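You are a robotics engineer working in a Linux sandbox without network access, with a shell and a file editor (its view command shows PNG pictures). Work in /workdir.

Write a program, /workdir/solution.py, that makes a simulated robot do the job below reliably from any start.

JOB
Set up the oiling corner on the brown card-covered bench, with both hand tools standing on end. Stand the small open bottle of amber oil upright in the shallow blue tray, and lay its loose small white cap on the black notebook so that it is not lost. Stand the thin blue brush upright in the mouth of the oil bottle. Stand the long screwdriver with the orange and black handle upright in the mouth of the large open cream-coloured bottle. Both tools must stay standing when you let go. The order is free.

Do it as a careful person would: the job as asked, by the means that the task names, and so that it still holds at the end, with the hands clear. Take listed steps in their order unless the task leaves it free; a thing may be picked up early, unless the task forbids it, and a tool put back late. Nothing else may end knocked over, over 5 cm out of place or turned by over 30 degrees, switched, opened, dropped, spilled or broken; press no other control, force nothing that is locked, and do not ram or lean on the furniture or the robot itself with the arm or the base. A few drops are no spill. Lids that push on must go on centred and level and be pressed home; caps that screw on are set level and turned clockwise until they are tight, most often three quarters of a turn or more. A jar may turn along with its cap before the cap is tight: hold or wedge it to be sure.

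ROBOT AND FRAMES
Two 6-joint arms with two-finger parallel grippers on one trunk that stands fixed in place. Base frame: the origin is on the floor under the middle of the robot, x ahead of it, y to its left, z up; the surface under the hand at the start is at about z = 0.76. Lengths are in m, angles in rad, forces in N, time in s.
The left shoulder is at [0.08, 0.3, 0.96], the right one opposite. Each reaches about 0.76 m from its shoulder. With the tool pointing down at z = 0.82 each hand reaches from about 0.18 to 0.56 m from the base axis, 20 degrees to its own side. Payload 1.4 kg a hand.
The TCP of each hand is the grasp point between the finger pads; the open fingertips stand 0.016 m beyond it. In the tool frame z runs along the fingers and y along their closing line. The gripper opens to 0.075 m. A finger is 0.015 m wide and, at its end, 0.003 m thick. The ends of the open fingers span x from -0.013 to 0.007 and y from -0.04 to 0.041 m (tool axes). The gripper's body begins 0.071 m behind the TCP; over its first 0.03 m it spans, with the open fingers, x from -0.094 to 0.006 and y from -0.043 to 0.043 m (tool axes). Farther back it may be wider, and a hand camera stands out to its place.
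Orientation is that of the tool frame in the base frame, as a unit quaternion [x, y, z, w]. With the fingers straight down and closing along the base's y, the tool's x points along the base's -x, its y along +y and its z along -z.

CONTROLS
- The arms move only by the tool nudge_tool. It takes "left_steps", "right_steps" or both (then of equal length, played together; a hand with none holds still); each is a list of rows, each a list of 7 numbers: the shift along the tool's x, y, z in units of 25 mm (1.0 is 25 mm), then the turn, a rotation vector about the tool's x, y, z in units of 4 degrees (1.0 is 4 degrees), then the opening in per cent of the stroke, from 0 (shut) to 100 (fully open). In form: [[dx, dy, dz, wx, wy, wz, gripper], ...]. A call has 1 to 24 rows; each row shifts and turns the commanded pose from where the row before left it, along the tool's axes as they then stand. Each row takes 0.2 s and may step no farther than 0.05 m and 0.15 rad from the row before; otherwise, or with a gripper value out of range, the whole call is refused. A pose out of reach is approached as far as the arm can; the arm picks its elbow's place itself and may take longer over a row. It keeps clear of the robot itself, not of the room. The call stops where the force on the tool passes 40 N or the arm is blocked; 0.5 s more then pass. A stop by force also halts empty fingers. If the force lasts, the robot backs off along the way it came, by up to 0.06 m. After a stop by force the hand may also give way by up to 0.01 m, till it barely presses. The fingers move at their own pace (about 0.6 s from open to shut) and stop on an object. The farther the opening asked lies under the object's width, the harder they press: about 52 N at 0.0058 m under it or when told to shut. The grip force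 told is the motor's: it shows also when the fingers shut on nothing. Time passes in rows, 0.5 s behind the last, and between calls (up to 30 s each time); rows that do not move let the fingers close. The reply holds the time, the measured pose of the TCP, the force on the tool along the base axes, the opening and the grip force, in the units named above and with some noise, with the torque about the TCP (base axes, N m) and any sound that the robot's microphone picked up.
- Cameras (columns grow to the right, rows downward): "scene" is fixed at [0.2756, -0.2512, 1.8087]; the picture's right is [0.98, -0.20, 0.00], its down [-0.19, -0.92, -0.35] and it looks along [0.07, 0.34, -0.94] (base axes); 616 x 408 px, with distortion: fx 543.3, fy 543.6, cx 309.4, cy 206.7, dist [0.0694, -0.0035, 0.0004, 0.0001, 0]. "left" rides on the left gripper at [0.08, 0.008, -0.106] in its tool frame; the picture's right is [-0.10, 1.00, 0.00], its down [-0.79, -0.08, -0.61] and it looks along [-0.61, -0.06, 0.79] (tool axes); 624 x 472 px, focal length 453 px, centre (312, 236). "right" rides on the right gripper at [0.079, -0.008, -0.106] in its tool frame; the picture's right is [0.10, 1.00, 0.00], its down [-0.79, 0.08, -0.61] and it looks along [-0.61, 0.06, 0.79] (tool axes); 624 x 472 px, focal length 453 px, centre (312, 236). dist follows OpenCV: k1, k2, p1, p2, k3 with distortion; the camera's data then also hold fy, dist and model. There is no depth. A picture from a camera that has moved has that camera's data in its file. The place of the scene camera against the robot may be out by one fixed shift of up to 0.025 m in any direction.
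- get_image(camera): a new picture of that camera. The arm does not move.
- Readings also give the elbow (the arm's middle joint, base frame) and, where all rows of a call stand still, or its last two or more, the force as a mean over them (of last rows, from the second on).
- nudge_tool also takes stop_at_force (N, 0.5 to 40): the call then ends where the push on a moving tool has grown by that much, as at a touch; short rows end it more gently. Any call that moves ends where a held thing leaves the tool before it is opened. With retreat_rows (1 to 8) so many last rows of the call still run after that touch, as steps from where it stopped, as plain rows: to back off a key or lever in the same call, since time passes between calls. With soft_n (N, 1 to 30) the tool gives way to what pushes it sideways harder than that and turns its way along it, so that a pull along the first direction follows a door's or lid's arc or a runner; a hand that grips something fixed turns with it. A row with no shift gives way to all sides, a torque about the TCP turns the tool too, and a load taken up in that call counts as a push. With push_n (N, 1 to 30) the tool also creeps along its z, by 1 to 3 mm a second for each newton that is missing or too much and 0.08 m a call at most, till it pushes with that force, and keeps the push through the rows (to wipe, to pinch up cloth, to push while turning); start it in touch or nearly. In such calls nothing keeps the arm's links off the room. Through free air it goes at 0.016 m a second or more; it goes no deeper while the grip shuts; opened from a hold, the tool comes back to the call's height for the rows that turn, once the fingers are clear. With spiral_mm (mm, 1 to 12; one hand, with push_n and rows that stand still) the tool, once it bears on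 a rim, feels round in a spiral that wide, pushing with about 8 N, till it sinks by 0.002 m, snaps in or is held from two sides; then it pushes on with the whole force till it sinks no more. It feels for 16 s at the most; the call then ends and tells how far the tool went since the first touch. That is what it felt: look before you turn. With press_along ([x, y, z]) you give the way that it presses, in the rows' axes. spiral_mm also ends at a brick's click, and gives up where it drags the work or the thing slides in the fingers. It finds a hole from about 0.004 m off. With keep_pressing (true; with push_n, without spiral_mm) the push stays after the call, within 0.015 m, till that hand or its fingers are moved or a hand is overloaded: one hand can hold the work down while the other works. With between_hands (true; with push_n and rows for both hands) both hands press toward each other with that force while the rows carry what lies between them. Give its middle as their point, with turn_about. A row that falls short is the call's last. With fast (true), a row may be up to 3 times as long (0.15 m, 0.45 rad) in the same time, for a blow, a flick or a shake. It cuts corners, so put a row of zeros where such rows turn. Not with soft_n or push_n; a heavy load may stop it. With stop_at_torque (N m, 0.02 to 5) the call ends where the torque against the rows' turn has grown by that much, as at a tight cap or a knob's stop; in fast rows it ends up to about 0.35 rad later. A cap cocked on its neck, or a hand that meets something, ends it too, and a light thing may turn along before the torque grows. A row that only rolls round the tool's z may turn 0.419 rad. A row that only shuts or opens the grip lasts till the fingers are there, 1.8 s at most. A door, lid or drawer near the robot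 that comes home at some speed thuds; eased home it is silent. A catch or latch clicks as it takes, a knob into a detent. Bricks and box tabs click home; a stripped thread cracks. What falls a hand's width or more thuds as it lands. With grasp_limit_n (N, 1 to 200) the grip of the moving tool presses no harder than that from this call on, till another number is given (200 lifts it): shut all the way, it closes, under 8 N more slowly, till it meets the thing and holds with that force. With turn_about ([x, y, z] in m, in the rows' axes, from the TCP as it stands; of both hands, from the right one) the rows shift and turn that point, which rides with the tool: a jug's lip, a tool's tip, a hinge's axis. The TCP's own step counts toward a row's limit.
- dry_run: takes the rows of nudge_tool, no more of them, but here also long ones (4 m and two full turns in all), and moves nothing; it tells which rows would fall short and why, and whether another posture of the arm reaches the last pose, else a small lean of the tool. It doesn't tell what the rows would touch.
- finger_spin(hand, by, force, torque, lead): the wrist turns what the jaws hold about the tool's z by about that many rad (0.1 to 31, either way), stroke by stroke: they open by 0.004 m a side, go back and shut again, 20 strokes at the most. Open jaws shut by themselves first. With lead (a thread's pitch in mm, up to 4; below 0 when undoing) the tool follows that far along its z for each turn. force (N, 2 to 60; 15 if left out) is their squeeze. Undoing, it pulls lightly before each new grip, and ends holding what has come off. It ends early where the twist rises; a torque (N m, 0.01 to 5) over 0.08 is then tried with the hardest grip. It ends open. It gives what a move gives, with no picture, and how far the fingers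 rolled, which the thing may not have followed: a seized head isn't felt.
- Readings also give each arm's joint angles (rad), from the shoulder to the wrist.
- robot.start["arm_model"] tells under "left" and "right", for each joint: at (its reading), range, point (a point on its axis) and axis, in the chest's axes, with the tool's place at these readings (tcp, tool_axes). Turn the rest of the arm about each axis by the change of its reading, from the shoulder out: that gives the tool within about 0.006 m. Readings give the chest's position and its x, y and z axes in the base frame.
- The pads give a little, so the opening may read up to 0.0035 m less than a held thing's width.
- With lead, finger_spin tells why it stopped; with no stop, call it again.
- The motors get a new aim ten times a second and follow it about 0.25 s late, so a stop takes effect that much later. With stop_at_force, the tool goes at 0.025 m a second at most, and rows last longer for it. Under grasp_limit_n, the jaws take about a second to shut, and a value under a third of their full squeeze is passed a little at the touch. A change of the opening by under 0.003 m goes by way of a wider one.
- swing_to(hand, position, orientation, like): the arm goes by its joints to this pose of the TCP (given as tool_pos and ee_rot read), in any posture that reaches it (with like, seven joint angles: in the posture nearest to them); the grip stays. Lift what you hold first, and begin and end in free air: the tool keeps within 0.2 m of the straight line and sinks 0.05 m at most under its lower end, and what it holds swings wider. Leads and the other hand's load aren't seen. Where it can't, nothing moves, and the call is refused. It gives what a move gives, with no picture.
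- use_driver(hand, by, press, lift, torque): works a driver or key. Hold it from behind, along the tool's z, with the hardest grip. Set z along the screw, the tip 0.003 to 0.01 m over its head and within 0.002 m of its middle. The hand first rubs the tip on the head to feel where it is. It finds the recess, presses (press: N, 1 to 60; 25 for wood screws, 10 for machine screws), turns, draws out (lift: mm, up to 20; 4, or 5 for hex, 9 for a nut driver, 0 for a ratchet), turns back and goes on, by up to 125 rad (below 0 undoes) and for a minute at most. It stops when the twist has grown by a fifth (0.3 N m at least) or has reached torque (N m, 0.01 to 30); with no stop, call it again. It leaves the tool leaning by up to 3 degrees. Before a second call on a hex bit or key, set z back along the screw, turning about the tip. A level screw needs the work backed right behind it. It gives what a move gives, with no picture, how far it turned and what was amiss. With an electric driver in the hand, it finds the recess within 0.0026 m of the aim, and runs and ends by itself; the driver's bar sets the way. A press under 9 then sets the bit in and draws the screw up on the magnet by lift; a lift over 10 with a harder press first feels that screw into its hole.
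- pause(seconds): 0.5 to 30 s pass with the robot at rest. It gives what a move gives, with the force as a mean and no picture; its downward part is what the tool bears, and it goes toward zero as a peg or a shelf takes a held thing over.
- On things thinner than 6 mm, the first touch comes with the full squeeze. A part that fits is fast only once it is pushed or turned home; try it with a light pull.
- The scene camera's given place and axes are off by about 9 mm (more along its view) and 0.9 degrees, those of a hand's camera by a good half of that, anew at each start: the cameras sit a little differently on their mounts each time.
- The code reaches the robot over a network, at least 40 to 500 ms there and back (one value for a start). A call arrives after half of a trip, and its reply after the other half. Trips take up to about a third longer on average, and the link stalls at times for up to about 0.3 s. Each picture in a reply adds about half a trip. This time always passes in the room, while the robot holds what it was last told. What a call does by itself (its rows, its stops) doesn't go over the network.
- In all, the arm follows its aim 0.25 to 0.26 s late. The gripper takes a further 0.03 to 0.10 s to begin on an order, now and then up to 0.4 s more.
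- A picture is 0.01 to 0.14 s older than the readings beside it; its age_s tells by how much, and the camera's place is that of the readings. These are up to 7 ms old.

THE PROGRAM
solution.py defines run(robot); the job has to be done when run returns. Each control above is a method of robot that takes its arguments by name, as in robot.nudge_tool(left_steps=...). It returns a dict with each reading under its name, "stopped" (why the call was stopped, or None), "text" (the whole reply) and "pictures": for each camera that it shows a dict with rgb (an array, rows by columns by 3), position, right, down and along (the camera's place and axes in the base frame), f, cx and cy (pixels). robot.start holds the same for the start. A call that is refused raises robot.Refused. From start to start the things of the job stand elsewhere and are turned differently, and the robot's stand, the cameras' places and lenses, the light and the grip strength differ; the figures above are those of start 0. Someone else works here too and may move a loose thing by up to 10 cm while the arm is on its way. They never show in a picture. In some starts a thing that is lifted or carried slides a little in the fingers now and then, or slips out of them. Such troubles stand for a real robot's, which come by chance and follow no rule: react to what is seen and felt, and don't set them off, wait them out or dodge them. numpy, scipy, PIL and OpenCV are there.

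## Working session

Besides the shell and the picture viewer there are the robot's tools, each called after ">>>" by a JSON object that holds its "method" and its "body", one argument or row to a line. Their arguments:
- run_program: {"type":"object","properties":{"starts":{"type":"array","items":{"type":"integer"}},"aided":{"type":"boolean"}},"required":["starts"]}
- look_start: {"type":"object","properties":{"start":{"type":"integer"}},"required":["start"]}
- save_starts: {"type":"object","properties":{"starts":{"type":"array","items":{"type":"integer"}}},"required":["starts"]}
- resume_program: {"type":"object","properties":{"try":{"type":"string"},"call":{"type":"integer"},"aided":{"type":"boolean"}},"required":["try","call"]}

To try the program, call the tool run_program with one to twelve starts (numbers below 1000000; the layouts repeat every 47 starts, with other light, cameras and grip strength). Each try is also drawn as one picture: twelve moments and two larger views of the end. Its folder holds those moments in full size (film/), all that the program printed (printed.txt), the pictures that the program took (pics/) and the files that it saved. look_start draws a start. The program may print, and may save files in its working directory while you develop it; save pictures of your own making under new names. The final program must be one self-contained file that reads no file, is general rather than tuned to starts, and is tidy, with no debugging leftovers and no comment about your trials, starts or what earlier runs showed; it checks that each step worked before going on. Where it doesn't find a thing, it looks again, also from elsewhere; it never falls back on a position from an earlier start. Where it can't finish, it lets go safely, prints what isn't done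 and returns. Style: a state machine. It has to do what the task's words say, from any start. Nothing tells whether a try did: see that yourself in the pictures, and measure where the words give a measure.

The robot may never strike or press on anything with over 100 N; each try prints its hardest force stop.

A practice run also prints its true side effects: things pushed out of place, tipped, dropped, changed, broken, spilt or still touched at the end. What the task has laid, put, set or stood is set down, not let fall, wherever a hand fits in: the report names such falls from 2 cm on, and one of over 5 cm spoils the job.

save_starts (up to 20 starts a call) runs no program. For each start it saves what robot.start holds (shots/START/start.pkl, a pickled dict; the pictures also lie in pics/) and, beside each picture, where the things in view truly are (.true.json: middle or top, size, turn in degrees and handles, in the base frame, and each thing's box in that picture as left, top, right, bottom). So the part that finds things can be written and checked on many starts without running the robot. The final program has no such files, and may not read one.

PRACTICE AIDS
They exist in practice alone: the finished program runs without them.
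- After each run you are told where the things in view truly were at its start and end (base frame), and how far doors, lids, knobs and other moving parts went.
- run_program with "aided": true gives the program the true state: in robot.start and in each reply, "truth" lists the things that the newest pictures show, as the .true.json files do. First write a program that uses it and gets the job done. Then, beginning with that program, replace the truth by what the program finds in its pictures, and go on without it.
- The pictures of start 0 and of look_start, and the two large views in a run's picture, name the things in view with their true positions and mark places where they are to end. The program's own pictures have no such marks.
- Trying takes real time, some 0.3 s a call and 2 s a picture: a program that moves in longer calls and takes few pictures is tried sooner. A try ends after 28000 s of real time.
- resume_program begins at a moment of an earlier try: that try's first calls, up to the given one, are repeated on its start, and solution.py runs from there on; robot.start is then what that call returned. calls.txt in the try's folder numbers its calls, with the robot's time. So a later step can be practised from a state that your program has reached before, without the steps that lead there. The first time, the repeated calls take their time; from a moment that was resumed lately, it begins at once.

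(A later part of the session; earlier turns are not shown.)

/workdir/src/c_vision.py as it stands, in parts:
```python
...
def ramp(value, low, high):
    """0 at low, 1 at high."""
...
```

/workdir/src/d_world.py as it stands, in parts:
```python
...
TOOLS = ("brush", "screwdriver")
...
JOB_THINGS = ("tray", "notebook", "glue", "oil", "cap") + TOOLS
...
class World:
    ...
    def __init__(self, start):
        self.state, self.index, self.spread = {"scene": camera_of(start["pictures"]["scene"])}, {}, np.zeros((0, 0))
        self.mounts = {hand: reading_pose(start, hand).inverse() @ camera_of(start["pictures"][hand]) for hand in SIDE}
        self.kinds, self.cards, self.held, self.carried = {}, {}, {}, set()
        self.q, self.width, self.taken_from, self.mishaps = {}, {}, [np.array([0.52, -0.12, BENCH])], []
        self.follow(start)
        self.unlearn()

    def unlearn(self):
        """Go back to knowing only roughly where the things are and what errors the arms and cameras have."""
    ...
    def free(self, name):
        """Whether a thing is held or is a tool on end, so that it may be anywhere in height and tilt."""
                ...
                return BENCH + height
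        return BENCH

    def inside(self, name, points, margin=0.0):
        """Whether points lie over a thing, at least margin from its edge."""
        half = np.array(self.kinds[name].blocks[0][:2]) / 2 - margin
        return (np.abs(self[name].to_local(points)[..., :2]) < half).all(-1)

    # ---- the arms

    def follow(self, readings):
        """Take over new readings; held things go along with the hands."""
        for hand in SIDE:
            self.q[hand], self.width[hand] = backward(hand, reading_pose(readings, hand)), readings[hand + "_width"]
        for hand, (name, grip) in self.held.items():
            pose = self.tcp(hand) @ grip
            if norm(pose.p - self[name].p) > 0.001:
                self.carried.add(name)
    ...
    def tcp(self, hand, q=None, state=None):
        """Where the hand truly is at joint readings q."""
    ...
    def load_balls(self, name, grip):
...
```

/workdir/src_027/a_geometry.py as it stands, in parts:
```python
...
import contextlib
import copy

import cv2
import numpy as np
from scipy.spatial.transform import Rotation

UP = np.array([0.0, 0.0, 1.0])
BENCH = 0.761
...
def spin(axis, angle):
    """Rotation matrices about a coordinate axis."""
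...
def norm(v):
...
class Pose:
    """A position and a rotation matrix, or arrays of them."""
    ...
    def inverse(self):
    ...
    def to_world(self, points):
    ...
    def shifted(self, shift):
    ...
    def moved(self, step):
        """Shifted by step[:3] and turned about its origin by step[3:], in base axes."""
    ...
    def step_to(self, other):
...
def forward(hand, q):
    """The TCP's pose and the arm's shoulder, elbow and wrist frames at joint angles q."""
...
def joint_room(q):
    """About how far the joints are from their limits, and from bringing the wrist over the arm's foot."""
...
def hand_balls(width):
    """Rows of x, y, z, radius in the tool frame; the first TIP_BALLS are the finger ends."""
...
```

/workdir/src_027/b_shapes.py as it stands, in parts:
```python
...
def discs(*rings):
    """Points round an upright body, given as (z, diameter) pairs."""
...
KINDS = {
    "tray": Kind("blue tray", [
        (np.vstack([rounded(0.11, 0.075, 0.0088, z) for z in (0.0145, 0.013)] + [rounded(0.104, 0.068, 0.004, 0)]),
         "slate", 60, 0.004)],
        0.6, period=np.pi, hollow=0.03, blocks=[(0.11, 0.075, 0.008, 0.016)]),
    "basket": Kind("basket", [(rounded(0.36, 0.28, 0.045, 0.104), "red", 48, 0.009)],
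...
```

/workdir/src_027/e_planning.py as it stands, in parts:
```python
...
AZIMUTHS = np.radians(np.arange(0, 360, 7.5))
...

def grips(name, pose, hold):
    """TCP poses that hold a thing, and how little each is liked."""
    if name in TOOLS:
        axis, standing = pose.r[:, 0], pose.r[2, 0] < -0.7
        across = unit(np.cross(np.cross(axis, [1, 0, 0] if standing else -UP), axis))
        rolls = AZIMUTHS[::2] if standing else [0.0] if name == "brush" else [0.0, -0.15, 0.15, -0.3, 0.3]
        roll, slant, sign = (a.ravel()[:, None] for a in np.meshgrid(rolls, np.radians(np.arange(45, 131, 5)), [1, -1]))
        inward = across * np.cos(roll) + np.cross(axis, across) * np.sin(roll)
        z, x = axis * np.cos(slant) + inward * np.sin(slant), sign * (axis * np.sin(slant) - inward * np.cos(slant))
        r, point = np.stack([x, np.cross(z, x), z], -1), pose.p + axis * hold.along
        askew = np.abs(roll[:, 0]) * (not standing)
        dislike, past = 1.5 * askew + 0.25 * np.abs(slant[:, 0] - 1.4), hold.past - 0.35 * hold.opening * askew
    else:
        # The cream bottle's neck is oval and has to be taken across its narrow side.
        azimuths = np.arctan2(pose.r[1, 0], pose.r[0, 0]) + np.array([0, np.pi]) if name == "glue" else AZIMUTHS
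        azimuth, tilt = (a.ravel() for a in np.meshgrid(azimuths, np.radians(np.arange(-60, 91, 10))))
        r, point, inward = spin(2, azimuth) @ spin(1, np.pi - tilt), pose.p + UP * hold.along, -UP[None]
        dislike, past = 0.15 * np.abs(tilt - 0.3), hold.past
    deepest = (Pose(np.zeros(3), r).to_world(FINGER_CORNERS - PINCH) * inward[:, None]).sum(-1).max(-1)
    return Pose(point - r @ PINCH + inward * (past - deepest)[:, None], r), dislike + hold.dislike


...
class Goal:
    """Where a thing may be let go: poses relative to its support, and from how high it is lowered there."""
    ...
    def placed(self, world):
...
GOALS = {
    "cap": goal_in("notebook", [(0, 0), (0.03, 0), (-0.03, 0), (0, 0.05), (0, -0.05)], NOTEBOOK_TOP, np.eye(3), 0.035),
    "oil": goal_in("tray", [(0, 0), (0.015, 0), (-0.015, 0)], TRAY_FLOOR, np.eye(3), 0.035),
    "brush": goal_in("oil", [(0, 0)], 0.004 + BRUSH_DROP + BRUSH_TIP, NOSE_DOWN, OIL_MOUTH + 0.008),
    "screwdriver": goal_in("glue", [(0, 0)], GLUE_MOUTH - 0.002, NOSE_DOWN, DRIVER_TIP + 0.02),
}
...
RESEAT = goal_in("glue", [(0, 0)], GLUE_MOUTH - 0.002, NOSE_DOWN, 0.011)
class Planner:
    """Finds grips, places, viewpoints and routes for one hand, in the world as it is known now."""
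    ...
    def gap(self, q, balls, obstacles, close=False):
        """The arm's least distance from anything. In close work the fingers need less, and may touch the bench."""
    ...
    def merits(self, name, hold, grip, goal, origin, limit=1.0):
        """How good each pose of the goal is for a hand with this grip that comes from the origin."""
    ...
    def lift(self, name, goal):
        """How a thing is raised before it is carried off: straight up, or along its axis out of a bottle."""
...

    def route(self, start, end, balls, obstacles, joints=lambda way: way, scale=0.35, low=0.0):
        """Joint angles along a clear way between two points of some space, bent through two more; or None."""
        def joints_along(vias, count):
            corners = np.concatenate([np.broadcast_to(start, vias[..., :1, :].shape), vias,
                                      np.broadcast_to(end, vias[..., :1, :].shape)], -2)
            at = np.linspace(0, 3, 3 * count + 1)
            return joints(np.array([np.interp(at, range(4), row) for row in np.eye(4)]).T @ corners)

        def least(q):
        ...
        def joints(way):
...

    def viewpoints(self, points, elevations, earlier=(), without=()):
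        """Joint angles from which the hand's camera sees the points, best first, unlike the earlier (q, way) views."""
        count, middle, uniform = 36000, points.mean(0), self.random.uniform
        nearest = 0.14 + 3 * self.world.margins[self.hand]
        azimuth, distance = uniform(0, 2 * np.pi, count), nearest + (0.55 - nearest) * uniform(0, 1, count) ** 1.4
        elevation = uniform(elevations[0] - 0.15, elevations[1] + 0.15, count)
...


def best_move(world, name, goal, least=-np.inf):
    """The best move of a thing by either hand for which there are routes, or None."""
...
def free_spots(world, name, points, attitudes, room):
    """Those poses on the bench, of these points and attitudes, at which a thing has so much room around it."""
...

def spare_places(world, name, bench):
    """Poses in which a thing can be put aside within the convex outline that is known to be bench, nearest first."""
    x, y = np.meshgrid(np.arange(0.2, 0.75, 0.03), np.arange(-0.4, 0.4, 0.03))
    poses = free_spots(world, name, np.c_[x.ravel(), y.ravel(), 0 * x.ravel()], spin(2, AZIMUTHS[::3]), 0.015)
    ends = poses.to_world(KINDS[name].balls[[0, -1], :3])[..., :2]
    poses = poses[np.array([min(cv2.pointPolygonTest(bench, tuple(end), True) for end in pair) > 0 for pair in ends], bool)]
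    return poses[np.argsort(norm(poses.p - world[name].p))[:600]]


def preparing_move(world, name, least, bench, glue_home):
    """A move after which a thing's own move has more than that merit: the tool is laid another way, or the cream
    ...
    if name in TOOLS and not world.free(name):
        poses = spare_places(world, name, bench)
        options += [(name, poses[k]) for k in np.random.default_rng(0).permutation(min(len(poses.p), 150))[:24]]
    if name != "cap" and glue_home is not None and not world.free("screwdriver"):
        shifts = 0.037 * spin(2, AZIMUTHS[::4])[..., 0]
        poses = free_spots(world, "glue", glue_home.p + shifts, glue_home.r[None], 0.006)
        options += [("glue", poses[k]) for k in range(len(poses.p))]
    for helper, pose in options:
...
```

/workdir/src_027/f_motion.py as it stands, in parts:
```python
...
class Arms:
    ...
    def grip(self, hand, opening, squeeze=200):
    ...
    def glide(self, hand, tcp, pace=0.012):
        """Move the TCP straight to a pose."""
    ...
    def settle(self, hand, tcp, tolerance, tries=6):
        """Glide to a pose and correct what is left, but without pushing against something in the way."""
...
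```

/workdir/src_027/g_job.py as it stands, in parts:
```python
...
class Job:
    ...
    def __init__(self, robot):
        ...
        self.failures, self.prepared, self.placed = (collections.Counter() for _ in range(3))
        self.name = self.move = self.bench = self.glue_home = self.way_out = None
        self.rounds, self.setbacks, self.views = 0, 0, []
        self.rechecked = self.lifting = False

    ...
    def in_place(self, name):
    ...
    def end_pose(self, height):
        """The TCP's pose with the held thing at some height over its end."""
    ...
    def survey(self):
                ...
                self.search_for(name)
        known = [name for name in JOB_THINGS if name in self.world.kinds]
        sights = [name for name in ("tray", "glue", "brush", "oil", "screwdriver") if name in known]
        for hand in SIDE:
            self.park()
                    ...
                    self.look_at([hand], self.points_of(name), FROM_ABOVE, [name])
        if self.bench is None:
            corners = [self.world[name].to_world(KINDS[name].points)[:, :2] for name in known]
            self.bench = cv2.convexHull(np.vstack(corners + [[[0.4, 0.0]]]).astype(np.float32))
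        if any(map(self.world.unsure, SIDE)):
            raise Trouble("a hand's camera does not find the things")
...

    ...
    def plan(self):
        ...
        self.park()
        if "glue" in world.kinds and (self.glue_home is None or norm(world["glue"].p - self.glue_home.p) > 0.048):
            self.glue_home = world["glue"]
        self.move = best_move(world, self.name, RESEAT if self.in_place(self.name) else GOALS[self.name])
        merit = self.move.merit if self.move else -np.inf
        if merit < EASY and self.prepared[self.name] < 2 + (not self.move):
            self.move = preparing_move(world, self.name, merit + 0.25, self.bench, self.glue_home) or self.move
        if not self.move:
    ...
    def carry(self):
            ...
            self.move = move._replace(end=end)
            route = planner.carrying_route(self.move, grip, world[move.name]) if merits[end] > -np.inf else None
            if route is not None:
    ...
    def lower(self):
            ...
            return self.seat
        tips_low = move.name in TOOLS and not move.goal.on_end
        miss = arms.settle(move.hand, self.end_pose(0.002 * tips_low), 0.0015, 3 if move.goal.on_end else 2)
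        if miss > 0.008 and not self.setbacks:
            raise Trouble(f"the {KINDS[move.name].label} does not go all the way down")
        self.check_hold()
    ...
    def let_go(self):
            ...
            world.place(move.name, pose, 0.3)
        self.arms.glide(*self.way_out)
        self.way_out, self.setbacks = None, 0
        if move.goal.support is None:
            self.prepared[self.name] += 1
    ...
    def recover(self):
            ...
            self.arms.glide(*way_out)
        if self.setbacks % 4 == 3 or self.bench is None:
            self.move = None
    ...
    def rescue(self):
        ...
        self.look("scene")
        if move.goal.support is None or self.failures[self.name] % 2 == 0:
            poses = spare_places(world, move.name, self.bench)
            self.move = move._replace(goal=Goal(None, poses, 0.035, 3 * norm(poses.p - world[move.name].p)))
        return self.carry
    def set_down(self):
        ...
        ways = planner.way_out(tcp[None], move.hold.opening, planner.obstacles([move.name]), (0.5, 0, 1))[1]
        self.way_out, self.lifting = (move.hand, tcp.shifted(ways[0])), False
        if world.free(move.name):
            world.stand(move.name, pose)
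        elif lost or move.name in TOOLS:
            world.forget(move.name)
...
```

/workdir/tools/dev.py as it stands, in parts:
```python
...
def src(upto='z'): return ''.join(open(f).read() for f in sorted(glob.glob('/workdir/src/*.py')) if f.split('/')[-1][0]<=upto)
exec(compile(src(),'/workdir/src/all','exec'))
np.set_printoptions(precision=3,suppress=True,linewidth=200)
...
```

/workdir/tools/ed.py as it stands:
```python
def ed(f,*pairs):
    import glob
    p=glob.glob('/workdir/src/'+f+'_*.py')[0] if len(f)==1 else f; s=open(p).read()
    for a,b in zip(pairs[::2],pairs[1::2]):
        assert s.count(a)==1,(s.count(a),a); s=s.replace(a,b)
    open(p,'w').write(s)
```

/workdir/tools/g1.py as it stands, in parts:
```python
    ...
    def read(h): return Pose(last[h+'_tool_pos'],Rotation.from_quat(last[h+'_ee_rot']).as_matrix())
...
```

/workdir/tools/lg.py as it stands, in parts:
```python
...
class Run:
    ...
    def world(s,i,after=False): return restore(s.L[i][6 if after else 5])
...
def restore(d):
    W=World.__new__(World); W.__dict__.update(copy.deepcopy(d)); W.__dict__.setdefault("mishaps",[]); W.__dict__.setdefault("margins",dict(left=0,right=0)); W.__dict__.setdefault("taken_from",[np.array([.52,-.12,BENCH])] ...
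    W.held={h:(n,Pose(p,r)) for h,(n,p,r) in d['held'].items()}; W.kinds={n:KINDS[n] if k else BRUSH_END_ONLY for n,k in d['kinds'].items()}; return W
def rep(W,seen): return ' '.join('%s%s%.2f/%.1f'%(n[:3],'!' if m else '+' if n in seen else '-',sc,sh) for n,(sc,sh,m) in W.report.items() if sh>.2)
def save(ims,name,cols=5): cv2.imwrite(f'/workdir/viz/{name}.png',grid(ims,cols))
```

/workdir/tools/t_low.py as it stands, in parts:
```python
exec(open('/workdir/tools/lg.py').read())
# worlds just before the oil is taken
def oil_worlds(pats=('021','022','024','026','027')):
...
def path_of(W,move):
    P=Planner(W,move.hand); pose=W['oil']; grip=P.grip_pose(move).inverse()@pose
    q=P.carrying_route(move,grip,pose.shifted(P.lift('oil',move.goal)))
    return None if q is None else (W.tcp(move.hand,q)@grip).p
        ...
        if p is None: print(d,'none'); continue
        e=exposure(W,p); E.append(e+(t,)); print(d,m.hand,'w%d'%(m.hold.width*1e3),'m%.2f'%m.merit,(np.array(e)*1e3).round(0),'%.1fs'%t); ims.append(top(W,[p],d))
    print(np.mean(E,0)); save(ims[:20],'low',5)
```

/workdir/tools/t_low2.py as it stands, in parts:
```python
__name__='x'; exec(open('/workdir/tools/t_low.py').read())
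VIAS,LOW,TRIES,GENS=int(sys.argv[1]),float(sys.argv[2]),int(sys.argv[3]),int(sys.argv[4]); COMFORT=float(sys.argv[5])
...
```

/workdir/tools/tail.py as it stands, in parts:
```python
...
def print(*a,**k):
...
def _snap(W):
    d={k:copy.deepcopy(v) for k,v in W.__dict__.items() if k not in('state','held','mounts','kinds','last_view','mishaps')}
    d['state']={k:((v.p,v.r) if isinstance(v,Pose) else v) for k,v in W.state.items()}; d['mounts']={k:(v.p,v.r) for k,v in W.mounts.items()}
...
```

View /workdir/viz/low3.png

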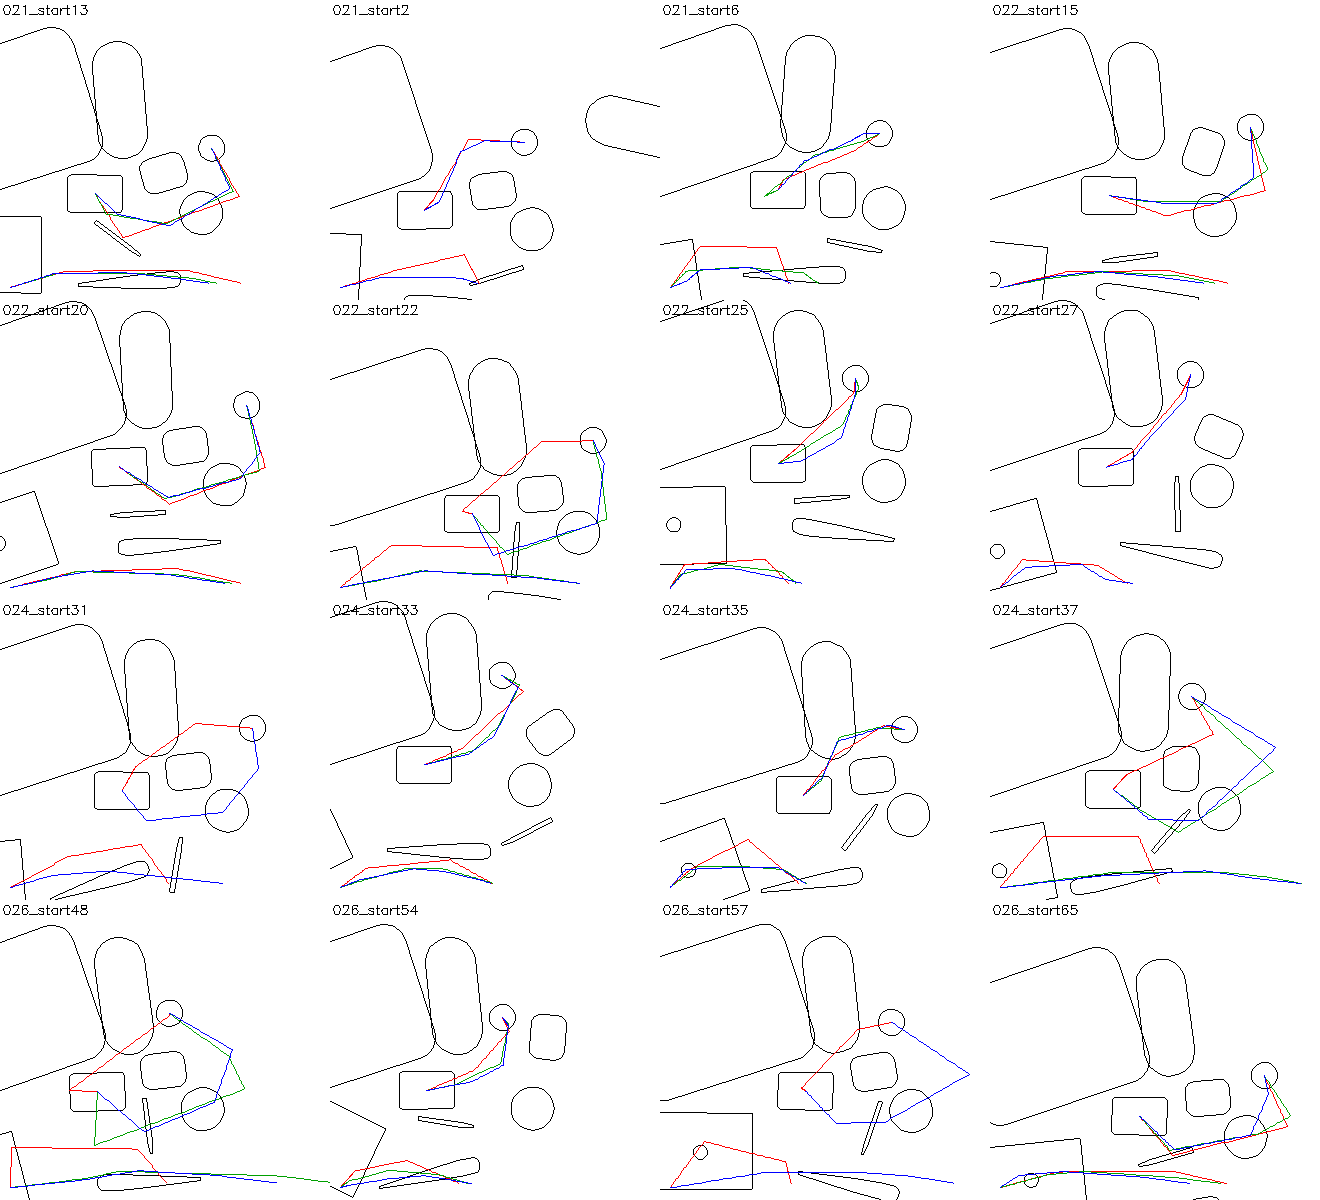

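```bash
cd /workdir/tools; export OMP_NUM_THREADS=1 OPENBLAS_NUM_THREADS=1; cat > e_tmp.py <<'EOF'
from ed import ed
import re
p='/workdir/src/e_planning.py'; s=open(p).read()
a=s.index("    def route(self, start"); b=s.index("    def viewpoints(")
s=s[:a]+'''    def routes(self, start, end, balls, obstacles, joints=lambda way: way, scale=0.35, bends=2, risk=lambda way, q: 0):
        """Clear ways between two points of some space, bent through a few more: each one's cost and joint angles."""
        def way_through(vias, count):
            corners = np.concatenate([np.broadcast_to(start, vias[..., :1, :].shape), vias,
                                      np.broadcast_to(end, vias[..., :1, :].shape)], -2)
            at = np.linspace(0, bends + 1, count // (bends + 1) * (bends + 1) + 1)
            return np.array([np.interp(at, range(bends + 2), row) for row in np.eye(bends + 2)]).T @ corners

        def least(q):
            """The gap that is needed, which is less only close to an end that is tight itself."""
            return np.minimum((end_gaps - 0.003 + 0.05 * norm(q[..., None, :] - ends)).min(-1), 0.014)

        def cost(vias):
            way = way_through(vias, 28)
            q = joints(way)
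            steps, gaps = norm(np.diff(q, axis=-2)), self.gap(q, balls, obstacles)
            faults = 40 * ramp(gaps, 0.03, -0.17) + 400 * np.maximum(least(q) - gaps, 0)
            faults += 30 * np.maximum(0.1 - joint_room(q), 0) + risk(way, q)
            return (steps * (1 + faults[..., 1:] + faults[..., :-1]) + 3 * steps ** 2).sum(-1)

        ends = joints(np.array([start, end]))
        end_gaps, room = self.gap(ends, balls, obstacles), min(joint_room(ends).min(), 0.04) - 0.01
        straight = np.linspace(start, end, bends + 2)[1:-1]
        for boldness in (0.0, 1.0, 2.0, 1.0, 2.0):
            best, spread = straight[None], np.full(straight.shape, boldness) * scale
            for _ in range(5 * bends - 1 if boldness else 0):
                tried = np.vstack([best, best.mean(0) + spread * self.random.standard_normal((90,) + straight.shape)])
                best = tried[np.argsort(cost(tried))[:10]]
                spread = 0.8 * best.std(0) + 0.25 * spread
            q = joints(way_through(best[0], 90))
            gaps = self.gap(q, balls, obstacles)
            roomy = boldness or gaps.min() > min(gaps[0], gaps[-1], 0.03) - 0.001 and np.median(gaps) > 0.025
            smooth = joint_room(q).min() > room and norm(np.diff(q, axis=0)).max() < 0.2
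            if roomy and smooth and (gaps - least(q)).min() > -0.002:
                yield cost(best[0]), q

    def free_route(self, end, balls):
        return cheapest(self.routes(self.world.q[self.hand], end, balls, self.obstacles()), 1)

    def carrying_route(self, move, grip, start, tries=1):
        """A route for a held thing from a pose to above the move's end. A bottle stays upright, low and over the bench."""
        def joints_for(pose):
            return self.world.joints_for(self.hand, pose @ grip.inverse())

        def upright(way):
            return joints_for(Pose(way[..., :3], spin(2, way[..., 3]) @ start.r))

        def risk_of_spilling(way, q):
            high = np.maximum(way[..., 2] - end.p[2], 0)
            return 400 * high ** 2 + 150 * np.maximum(self.world.beyond_bench(way[..., :3]), 0)

        def risk_of_falling(way, q):
            return 2 * (forward(self.hand, q)[0].p[..., 2] - BENCH)

        balls = np.vstack([hand_balls(move.hold.width), self.world.load_balls(move.name, grip)])
        obstacles = self.obstacles([move.name])
        end = move.goal.placed(self.world)[move.end].shifted(UP * move.goal.drop)
        if move.goal is RESEAT:
            way = np.array([joints_for(start.moved(share * start.step_to(end))) for share in np.linspace(0, 1, 10)])
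            gaps = self.gap(way, hand_balls(move.hold.width), obstacles, True)
            return way if min(joint_room(way).min(), gaps.min()) > 0 else None
        if move.name in ("oil", "glue"):
            return cheapest(self.routes(np.r_[start.p, 0], np.r_[end.p, start.step_to(end)[5]], balls, obstacles,
                                        upright, np.array([0.05, 0.05, 0.04, 0.3]), 3, risk_of_spilling), tries)
        return cheapest(self.routes(joints_for(start), joints_for(end), balls, obstacles, risk=risk_of_falling), tries)

'''+s[b:]
open(p,'w').write(s)
ed('e','''def grips(name, pose, hold):''','''def cheapest(routes, tries):
    return min(itertools.islice(routes, tries), key=lambda route: route[0], default=(0, None))[1]


def grips(name, pose, hold):''',
'''def spare_places(world, name, bench):
    """Poses in which a thing can be put aside within the convex outline that is known to be bench, nearest first."""''',
'''def spare_places(world, name):
    """Poses in which a thing can be put aside on the bench, nearest first."""''',
'''    ends = poses.to_world(KINDS[name].balls[[0, -1], :3])[..., :2]
    poses = poses[np.array([min(cv2.pointPolygonTest(bench, tuple(end), True) for end in pair) > 0 for pair in ends], bool)]
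''','''    poses = poses[world.beyond_bench(poses.to_world(KINDS[name].balls[:, :3])).max(-1) < 0]
''',
'def preparing_move(world, name, least, bench, glue_home):','def preparing_move(world, name, least):',
'poses = spare_places(world, name, bench)','poses = spare_places(world, name)',
'''    if name != "cap" and glue_home is not None and not world.free("screwdriver"):
        shifts = 0.037 * spin(2, AZIMUTHS[::4])[..., 0]
        poses = free_spots(world, "glue", glue_home.p + shifts, glue_home.r[None], 0.006)
''','''    if name != "cap" and "glue" in world.kinds and not world.free("screwdriver"):
        poses = places_near_home(world, 0.037)
''',
'''def preparing_move(''','''def places_near_home(world, distance):
    """Free poses for the cream bottle at some distance from where it belongs."""
    home = world.glue_home
    return free_spots(world, "glue", home.p + distance * spin(2, AZIMUTHS[::4])[..., 0], home.r[None], 0.006)


def preparing_move(''')
ed('a','import copy\n','import copy\nimport itertools\n','from scipy.spatial.transform','from scipy.spatial import ConvexHull\nfrom scipy.spatial.transform')
ed('d','''        self.follow(start)
        self.unlearn()
''','''        self.bench_edges = self.glue_home = None
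        self.follow(start)
        self.unlearn()
''','''    # ---- the arms
''','''    def outline_bench(self):
        """What lies between the things, as they stand at first, is known to be bench."""
        corners = [self[name].to_world(kind.points) for name, kind in self.kinds.items()] + [discs((0, 0.1)) + [0.4, 0, 0]]
        self.bench_edges = ConvexHull(np.vstack(corners)[:, :2]).equations

    def beyond_bench(self, points):
        return (points[..., :2] @ self.bench_edges[:, :2].T + self.bench_edges[:, 2]).max(-1)

    # ---- the arms
''')
ed('g','''        self.name = self.move = self.bench = self.glue_home = self.way_out = None
''','''        self.name = self.move = self.way_out = self.glue_left = None
''',
'''        known = [name for name in JOB_THINGS if name in self.world.kinds]
        sights = [name for name in ("tray", "glue", "brush", "oil", "screwdriver") if name in known]
''','''        sights = [name for name in ("tray", "glue", "brush", "oil", "screwdriver") if name in self.world.kinds]
''',
'''        if self.bench is None:
            corners = [self.world[name].to_world(KINDS[name].points)[:, :2] for name in known]
            self.bench = cv2.convexHull(np.vstack(corners + [[[0.4, 0.0]]]).astype(np.float32))
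''','''        if self.world.bench_edges is None:
            self.world.outline_bench()
''',
'''        if "glue" in world.kinds and (self.glue_home is None or norm(world["glue"].p - self.glue_home.p) > 0.048):
            self.glue_home = world["glue"]
        self.move = best_move(world, self.name, RESEAT if self.in_place(self.name) else GOALS[self.name])
''','''        if "glue" in world.kinds and (self.glue_left is None or norm(world["glue"].p - self.glue_left.p) > 0.025):
            # The cream bottle belongs where it stood at first, or where someone else has put it since.
            world.glue_home = self.glue_left = world["glue"]
        if self.name == "screwdriver" and not world.free(self.name) and self.prepared[self.name] < 2:
            self.move = returning_move(world)
            if self.move:
                return self.reach
        self.move = best_move(world, self.name, RESEAT if self.in_place(self.name) else GOALS[self.name])
''',
'preparing_move(world, self.name, merit + 0.25, self.bench, self.glue_home)','preparing_move(world, self.name, merit + 0.25)',
'''route = planner.carrying_route(self.move, grip, world[move.name]) if merits[end] > -np.inf else None''',
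'''route = planner.carrying_route(self.move, grip, world[move.name], 4) if merits[end] > -np.inf else None''',
'''        tips_low = move.name in TOOLS and not move.goal.on_end
        miss = arms.settle(move.hand, self.end_pose(0.002 * tips_low), 0.0015, 3 if move.goal.on_end else 2)
        if miss > 0.008 and not self.setbacks:
''','''        tips_low = move.name in TOOLS + ("cap",) and not move.goal.on_end
        miss = arms.settle(move.hand, self.end_pose(0.002 * tips_low), 0.0015, 3 if move.goal.on_end else 2)
        if miss > 0.008 and move.goal.support and not self.setbacks:
''',
'''        self.arms.glide(*self.way_out)
        self.way_out, self.setbacks = None, 0
''','''        if move.name == "glue":
            self.glue_left = pose
        self.arms.glide(*self.way_out)
        self.way_out, self.setbacks = None, 0
''',
'if self.setbacks % 4 == 3 or self.bench is None:','if self.setbacks % 4 == 3 or self.world.bench_edges is None:',
'''        if move.goal.support is None or self.failures[self.name] % 2 == 0:
            poses = spare_places(world, move.name, self.bench)
''','''        if move.name != "glue" and (move.goal.support is None or self.failures[self.name] % 2 == 0):
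            poses = spare_places(world, move.name)
''',
'''        self.way_out, self.lifting = (move.hand, tcp.shifted(ways[0])), False
''','''        self.way_out, self.lifting = (move.hand, tcp.shifted(ways[0])), False
        if move.name == "glue":
            self.glue_left = pose
''')
ed('e','''def preparing_move(''','''def returning_move(world):
    """A move that brings the cream bottle back if it has come to stand too far from its place, or None."""
    if norm(world["glue"].p - world.glue_home.p) < 0.044:
        return None
    poses = places_near_home(world, 0.02)
    return best_move(world, "glue", Goal(None, poses, 0.025)) if len(poses.p) else None


def preparing_move(''')
EOF
python e_tmp.py; sed -i 's/W.__dict__.setdefault("mishaps",\[\]);/W.__dict__.setdefault("mishaps",[]); W.glue_home=Pose(*W.glue_home) if getattr(W,"glue_home",None) else None;/' lg.py
python - <<'EOF'
from ed import ed
ed('/workdir/tools/tail.py',"'last_view','mishaps')}","'last_view','mishaps','glue_home')}; d['glue_home']=W.glue_home and (W.glue_home.p,W.glue_home.r)")
ed('/workdir/tools/lg.py',"for n,k in d['kinds'].items()}; return W","for n,k in d['kinds'].items()}\n    if getattr(W,'bench_edges',None) is None and W.kinds: W.outline_bench()\n    return W")
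ed('/workdir/tools/t_low.py',"pose.shifted(P.lift('oil',move.goal)))","pose.shifted(P.lift('oil',move.goal)),4)\n    if q is not None: path_of.gap=np.sort(P.gap(q,np.vstack([hand_balls(move.hold.width),W.load_balls('oil',grip)]),P.obstacles(['oil']))[15:-15])[0]","'%.1fs'%t)","'%.1fs'%t,'gap %.0f'%(path_of.gap*1e3),'off %.0f'%(W.beyond_bench(p).max()*1e3))")
EOF
python t_low.py
```

```text
021_start13 right w52 m1.76 [ 80. 109. 136. 426.] 2.4s gap 28 off 3
021_start16 right w22 m1.35 [ 83. 125. 146. 521.] 2.7s gap 21 off 23
021_start2 none
021_start5 none
021_start6 right w52 m1.77 [ 92. 130.  82. 366.] 2.3s gap 14 off -26
021_start8 right w22 m1.32 [108. 119.  26. 337.] 1.5s gap 24 off -9
022_start15 right w52 m1.74 [ 80. 108. 124. 431.] 1.8s gap 27 off -2
022_start19 right w22 m1.57 [118. 190. 122. 380.] 2.4s gap 14 off -17
022_start20 right w52 m1.71 [ 84. 116. 131. 444.] 2.7s gap 27 off -1
022_start21 right w22 m1.46 [107. 118.  46. 303.] 1.5s gap 23 off -26
022_start22 right w52 m1.82 [ 88. 117. 194. 493.] 2.2s gap 25 off -6
022_start24 right w22 m0.97 [ 84. 123. 239. 513.] 2.2s gap 25 off 25
022_start25 right w22 m1.30 [111. 134.  81. 318.] 1.3s gap 27 off -30
022_start26 right w22 m1.52 [ 83. 140. 151. 513.] 1.5s gap 29 off 0
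022_start27 right w22 m1.26 [114. 143. 102. 335.] 1.1s gap 27 off -26
022_start28 right w52 m1.74 [ 75.  48.   0. 329.] 2.7s gap 29 off -26
024_start31 right w52 m1.80 [ 80. 113. 132. 456.] 2.6s gap 28 off -5
024_start32 right w52 m1.73 [ 86.  92.  97. 367.] 2.9s gap 29 off -7
024_start33 right w22 m1.26 [ 99. 105.   0. 341.] 2.0s gap 26 off -20
024_start34 right w52 m1.77 [ 83. 127. 233. 479.] 3.2s gap 27 off 3
024_start35 right w22 m1.50 [ 98. 140. 132. 343.] 1.5s gap 14 off -26
024_start36 right w22 m1.35 [107. 161. 143. 362.] 1.6s gap 19 off -6
024_start37 right w22 m1.39 [ 93. 146. 136. 381.] 2.3s gap 14 off -7
024_start38 right w52 m1.49 [ 89. 164. 283. 592.] 1.7s gap 26 off -0
026_start48 right w22 m1.27 [116. 189. 138. 374.] 1.8s gap 14 off -8
026_start50 right w52 m1.85 [130. 220. 130. 424.] 2.7s gap 15 off -26
026_start54 right w22 m1.43 [ 98.  95.   0. 289.] 2.4s gap 16 off -73
026_start56 right w22 m0.22 [109. 151. 126. 339.] 0.8s gap 20 off -24
026_start57 right w22 m1.14 [106. 152. 129. 339.] 2.4s gap 14 off -26
026_start61 right w22 m1.18 [ 96. 144. 137. 380.] 1.6s gap 15 off -8
026_start65 right w52 m1.87 [ 81. 103. 202. 414.] 2.6s gap 27 off -2
026_start70 right w52 m1.83 [ 84. 133. 180. 522.] 3.4s gap 29 off -9
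[0.095 0.132 0.126 0.404 2.133]
```

```bash
cd /workdir/tools; export OMP_NUM_THREADS=1 OPENBLAS_NUM_THREADS=1; cat > e_tmp.py <<'EOF'
from ed import ed
ed('e','''        def cost(vias):
''','''        def cost(vias, care=1.0):
''','''            faults = 40 * ramp(gaps, 0.03, -0.17) + 400 * np.maximum(least(q) - gaps, 0)
            faults += 30 * np.maximum(0.1 - joint_room(q), 0) + risk(way, q)
''','''            faults = 40 * ramp(gaps, 0.03, -0.17) + 500 * np.maximum(least(q) + 0.005 - gaps, 0)
            faults += 30 * np.maximum(0.1 - joint_room(q), 0) + care * risk(way, q)
''','for boldness in (0.0, 1.0, 2.0, 1.0, 2.0):','for boldness, care in ((0, 1), (1, 1), (2, 1), (1, 0.4), (2, 0.1)):',
'best = tried[np.argsort(cost(tried))[:10]]','best = tried[np.argsort(cost(tried, care))[:10]]',
'return 400 * high ** 2 + 150','return 300 * high ** 2 + 150')
EOF
python e_tmp.py; python t_low.py
```

```text
021_start13 right w52 m1.76 [ 78. 116. 156. 438.] 2.1s gap 29 off 6
021_start16 right w22 m1.35 [122. 194. 155. 376.] 1.4s gap 18 off -19
021_start2 right w22 m1.50 [ 70.  63.   0. 309.] 1.7s gap 12 off -129
021_start5 right w22 m1.03 [ 85.  86. 173. 283.] 1.1s gap -9 off -22
021_start6 right w52 m1.77 [130. 256. 105. 422.] 1.9s gap 26 off -26
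021_start8 right w22 m1.32 [111. 133.  68. 341.] 1.4s gap 27 off -10
022_start15 right w52 m1.74 [ 81. 116. 122. 437.] 1.6s gap 28 off 3
022_start19 right w22 m1.57 [118. 198. 128. 381.] 1.6s gap 16 off -9
022_start20 right w52 m1.71 [ 84. 140. 128. 477.] 2.5s gap 30 off 2
022_start21 right w22 m1.46 [114. 141.  97. 313.] 1.5s gap 25 off -26
022_start22 right w52 m1.82 [130. 267. 138. 437.] 2.1s gap 24 off -26
022_start24 right w22 m0.97 [140. 232. 145. 385.] 1.2s gap 16 off -12
022_start25 right w22 m1.30 [109. 140.  94. 320.] 1.3s gap 27 off -30
022_start26 right w22 m1.52 [ 83. 147. 155. 515.] 1.6s gap 28 off -1
022_start27 right w22 m1.26 [110. 148. 103. 333.] 1.1s gap 29 off -26
022_start28 right w52 m1.74 [ 80.  58.   0. 335.] 2.8s gap 29 off -26
024_start31 right w52 m1.80 [ 85. 133. 131. 457.] 2.7s gap 30 off -4
024_start32 right w52 m1.73 [ 81. 100. 104. 377.] 2.6s gap 29 off -4
024_start33 right w22 m1.26 [104. 131.  20. 346.] 1.9s gap 29 off -20
024_start34 right w52 m1.77 [ 90. 134. 198. 522.] 2.4s gap 28 off 2
024_start35 right w22 m1.50 [117. 175. 136. 356.] 1.6s gap 18 off -26
024_start36 right w22 m1.35 [110. 157. 149. 355.] 1.7s gap 20 off -7
024_start37 right w22 m1.39 [127. 204. 157. 381.] 1.7s gap 18 off -14
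024_start38 right w52 m1.49 [ 84. 218. 324. 695.] 1.7s gap 28 off 6
026_start48 right w22 m1.27 [152. 269. 160. 404.] 1.8s gap 22 off -8
026_start50 right w52 m1.85 [131. 288. 139. 463.] 2.6s gap 23 off -26
026_start54 right w22 m1.43 [105. 103.   0. 293.] 2.5s gap 17 off -73
026_start56 right w22 m0.22 [114. 156. 129. 339.] 0.9s gap 24 off -26
026_start57 right w22 m1.14 [139. 233. 146. 375.] 1.9s gap 25 off -26
026_start61 right w22 m1.18 [145. 270. 158. 410.] 1.8s gap 27 off -14
026_start65 right w52 m1.87 [ 81. 128. 258. 463.] 2.8s gap 28 off -5
026_start70 right w52 m1.83 [ 83. 136. 175. 526.] 3.1s gap 29 off -2
[0.106 0.165 0.13  0.402 1.894]
```

```bash
cd /workdir/tools; export OMP_NUM_THREADS=1 OPENBLAS_NUM_THREADS=1; cat > e_tmp.py <<'EOF'
from ed import ed
ed('e','''            faults = 40 * ramp(gaps, 0.03, -0.17) + 500 * np.maximum(least(q) + 0.005 - gaps, 0)
''','''            faults = 40 * ramp(gaps, 0.03, -0.17) + 400 * np.maximum(least(q) - gaps, 0) + 16 * ramp(gaps, 0.02, -0.02)
''','((0, 1), (1, 1), (2, 1), (1, 0.4), (2, 0.1)):','((0, 1), (1, 1), (2, 1), (2.5, 1), (1, 0.4), (2, 0.1)):')
ed('g','world[move.name], 4) if merits','world[move.name], 5) if merits')
EOF
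python e_tmp.py; sed -i "s/move.goal)),4)/move.goal)),5)/" t_low.py; python t_low.py; cat t_plan.py
```

```text
021_start13 right w52 m1.76 [ 81. 124. 126. 437.] 2.3s gap 29 off 8
021_start16 right w22 m1.35 [122. 204. 156. 383.] 1.5s gap 19 off -19
021_start2 right w22 m1.50 [ 83. 132. 130. 518.] 1.9s gap 28 off -87
021_start5 right w22 m0.25 [ 92. 161. 210. 585.] 6.3s gap 26 off 65
021_start6 right w52 m1.77 [124. 216. 101. 387.] 1.9s gap 24 off -26
021_start8 right w22 m1.32 [111. 137.  78. 346.] 1.3s gap 28 off -7
022_start15 right w52 m1.74 [ 82. 120. 128. 440.] 1.5s gap 29 off 1
022_start19 right w22 m1.57 [122. 210. 127. 393.] 1.5s gap 18 off -4
022_start20 right w52 m1.71 [ 85. 132. 141. 460.] 2.3s gap 30 off -4
022_start21 right w22 m1.46 [108. 126.  53. 307.] 1.3s gap 22 off -26
022_start22 right w52 m1.82 [ 86. 133. 185. 489.] 1.9s gap 26 off -1
022_start24 right w22 m0.97 [159. 298. 160. 441.] 1.1s gap 20 off -14
022_start25 right w22 m1.30 [115. 139.  98. 317.] 1.2s gap 27 off -30
022_start26 right w22 m1.52 [ 84. 144. 150. 504.] 1.3s gap 27 off 2
022_start27 right w22 m1.26 [110. 147. 107. 333.] 1.0s gap 28 off -26
022_start28 right w52 m1.74 [ 81.  62.   0. 330.] 2.3s gap 29 off -26
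024_start31 right w52 m1.80 [ 86. 141. 137. 460.] 2.3s gap 30 off -7
024_start32 right w52 m1.73 [ 82. 102.  94. 379.] 2.2s gap 30 off 2
024_start33 right w22 m1.26 [105. 130.  45. 352.] 1.5s gap 29 off -18
024_start34 right w52 m1.77 [ 87. 132. 229. 508.] 1.8s gap 26 off 2
024_start35 right w22 m1.50 [114. 181. 143. 362.] 1.3s gap 18 off -26
024_start36 right w22 m1.35 [109. 167. 146. 360.] 1.3s gap 20 off -13
024_start37 right w22 m1.39 [133. 219. 153. 391.] 1.4s gap 16 off -9
024_start38 right w52 m1.49 [ 83. 174. 255. 557.] 1.5s gap 30 off 4
026_start48 right w22 m1.27 [134. 259. 151. 436.] 1.5s gap 20 off 3
026_start50 right w52 m1.85 [136. 282. 132. 459.] 2.2s gap 21 off -25
026_start54 right w22 m1.43 [113. 131.  84. 303.] 2.3s gap 20 off -73
026_start56 right w22 m0.22 [106. 165. 128. 355.] 0.8s gap 25 off -26
026_start57 right w22 m1.14 [144. 257. 163. 408.] 1.6s gap 18 off -26
026_start61 right w22 m1.18 [116. 204. 147. 413.] 1.5s gap 19 off -1
026_start65 right w52 m1.87 [ 83. 117. 246. 434.] 2.4s gap 28 off -10
026_start70 right w52 m1.83 [ 83. 137. 183. 537.] 2.7s gap 29 off -14
[0.105 0.165 0.137 0.418 1.843]
exec(open('/workdir/tools/dev.py').read())
def world_of(s):
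    st,T=shot(s); W=World(st)
    for n in KINDS:
        if n in T: W.place(n,T[n])
    for h in SIDE: W.q[h]=parked(h)
    return W,T
def txt(W,m): return '%s %s %.2f w%d t%d'%(m.name[:3],m.hand[0],m.merit,m.hold.width*1e3,np.degrees(np.arccos(-Planner(W,m.hand).grip_pose(m).r[2,2]))) if m else 'none'
if __name__=='__main__':
  for s in eval(sys.argv[1]):
    W,T=world_of(s); line='%2d'%s; t0=time.time(); home=W['glue']
    bench=cv2.convexHull(np.vstack([W[n].to_world(KINDS[n].points)[:,:2] for n in JOB_THINGS]+[[[.4,0]]]).astype(np.float32))
    for n in STEPS:
        line+=' |'
        for k in range(3):
            t1=time.time(); m=best_move(W,n,GOALS[n]); merit=m.merit if m else -np.inf; line+=' '+txt(W,m)
            if merit<EASY and k<2:
                f=preparing_move(W,n,merit+.25,bench,home); line+=' [%s %.0fs]'%(txt(W,f),time.time()-t1)
                if f: W.place(f.name,f.goal.placed(W)[f.end]); continue
            break
        end=GOALS[n].placed(W)[m.end if m else 0]
        W.stand(n,end) if n in TOOLS else W.place(n,end)
    print(line,'%.0fs'%(time.time()-t0),flush=True)
```

```bash
cd /workdir/tools; export OMP_NUM_THREADS=1 OPENBLAS_NUM_THREADS=1; cat > /tmp/a.py <<'EOF'
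__name__='x'
s=open('/workdir/tools/dev.py').read().replace("exec(compile(src(),","exec(compile(src().replace('            if roomy and smooth','            print(boldness,care,\"cost %.1f\"%cost(best[0]),end_gaps*1e3,(gaps-least(q)).argmin(),(gaps-least(q)).min()*1e3,smooth,(gaps[:30:3]*1e3).round(0),(best[0][:,:3]-start[:3]).round(2).tolist())\\n            if roomy and smooth'),")
exec(s); 
t=open('/workdir/tools/lg.py').read().split('\n',1)[1]; exec(t); exec(open('/workdir/tools/t_low.py').read().split('\n',1)[1])
for d,W in oil_worlds(('021_start5',)):
    moves=sorted(Planner(W,'right').moves('oil',GOALS['oil']),key=lambda m:-m.merit)
    print([round(m.merit,2) for m in moves]); print(W['oil'].p,W['shoe'].p,W['glue'].p)
    for m in moves[:2]: path_of(W,m)
EOF
python /tmp/a.py
```

```text
[np.float64(1.03), np.float64(0.6), np.float64(0.25)]
[ 0.613 -0.244  0.761] [ 0.672 -0.162  0.761] [ 0.516 -0.236  0.762]
0 1 cost 52.1 [-17.663  18.   ] 26 -39.34214307893572 True [-18. -23. -28. -32. -36. -39. -42. -43. -43. -41.] [[-0.03, 0.04, 0.0], [-0.07, 0.07, 0.01], [-0.1, 0.11, 0.01]]
1 1 cost 21.0 [-17.663  18.   ] 5 -17.0923205596658 True [-18. -29. -31. -22. -13.  -3.   6.  13.  13.  12.] [[-0.04, 0.08, 0.07], [-0.11, 0.11, 0.08], [-0.13, 0.12, 0.05]]
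2 1 cost 27.4 [-17.663  18.   ] 6 -18.629708165968623 True [-18. -27. -35. -27. -19. -12.  -4.   2.   0.  11.] [[-0.05, 0.06, 0.06], [-0.23, 0.19, 0.05], [-0.17, 0.09, 0.04]]
2.5 1 cost 23.9 [-17.663  18.   ] 3 -17.826112844072426 True [-18. -34. -18.  -2.   3.  10.  20.  30.  30.  27.] [[-0.09, 0.12, 0.12], [-0.2, 0.24, 0.04], [-0.22, 0.21, 0.05]]
1 0.4 cost 20.6 [-17.663  18.   ] 8 -11.695384106802594 True [-18. -22. -26. -27. -19. -11.  -3.   5.  10.   6.] [[-0.02, 0.03, 0.06], [-0.07, 0.1, 0.1], [-0.16, 0.12, 0.04]]
2 0.1 cost 23.1 [-17.663  18.   ] 3 -16.773475188349263 False [-18. -34. -17.  -1.   7.  13.  19.  30.  34.  33.] [[-0.08, 0.12, 0.12], [-0.15, 0.19, 0.1], [-0.16, 0.17, 0.07]]
0 1 cost 49.8 [-17.663  18.   ] 26 -38.28791762216531 True [-18. -23. -28. -32. -36. -39. -42. -43. -43. -41.] [[-0.03, 0.04, 0.0], [-0.07, 0.07, 0.01], [-0.1, 0.11, 0.01]]
1 1 cost 20.5 [-17.663  18.   ] 5 -16.76056642698822 True [-18. -30. -31. -21. -12.  -2.   8.  14.  12.  12.] [[-0.05, 0.08, 0.07], [-0.11, 0.11, 0.08], [-0.14, 0.13, 0.06]]
2 1 cost 19.1 [-17.663  18.   ] 5 -15.099588563443845 True [-18. -28. -29. -18.  -8.   3.  10.  11.  11.  13.] [[-0.04, 0.07, 0.08], [-0.09, 0.12, 0.12], [-0.14, 0.16, 0.06]]
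2.5 1 cost 21.6 [-17.663  18.   ] 3 -17.47186462802392 True [-18. -34. -19.  -3.   2.   7.  18.  28.  30.  27.] [[-0.08, 0.12, 0.11], [-0.15, 0.19, 0.08], [-0.14, 0.14, 0.04]]
1 0.4 cost 19.6 [-17.663  18.   ] 7 -14.55508863018554 True [-18. -24. -30. -27. -19. -11.  -4.   4.   6.   4.] [[-0.03, 0.04, 0.06], [-0.07, 0.1, 0.09], [-0.13, 0.12, 0.08]]
2 0.1 cost 22.9 [-17.663  18.   ] 3 -16.44063254848678 True [-18. -33. -17.  -0.   8.  14.  20.  32.  36.  36.] [[-0.08, 0.13, 0.12], [-0.12, 0.15, 0.12], [-0.17, 0.16, 0.1]]
```

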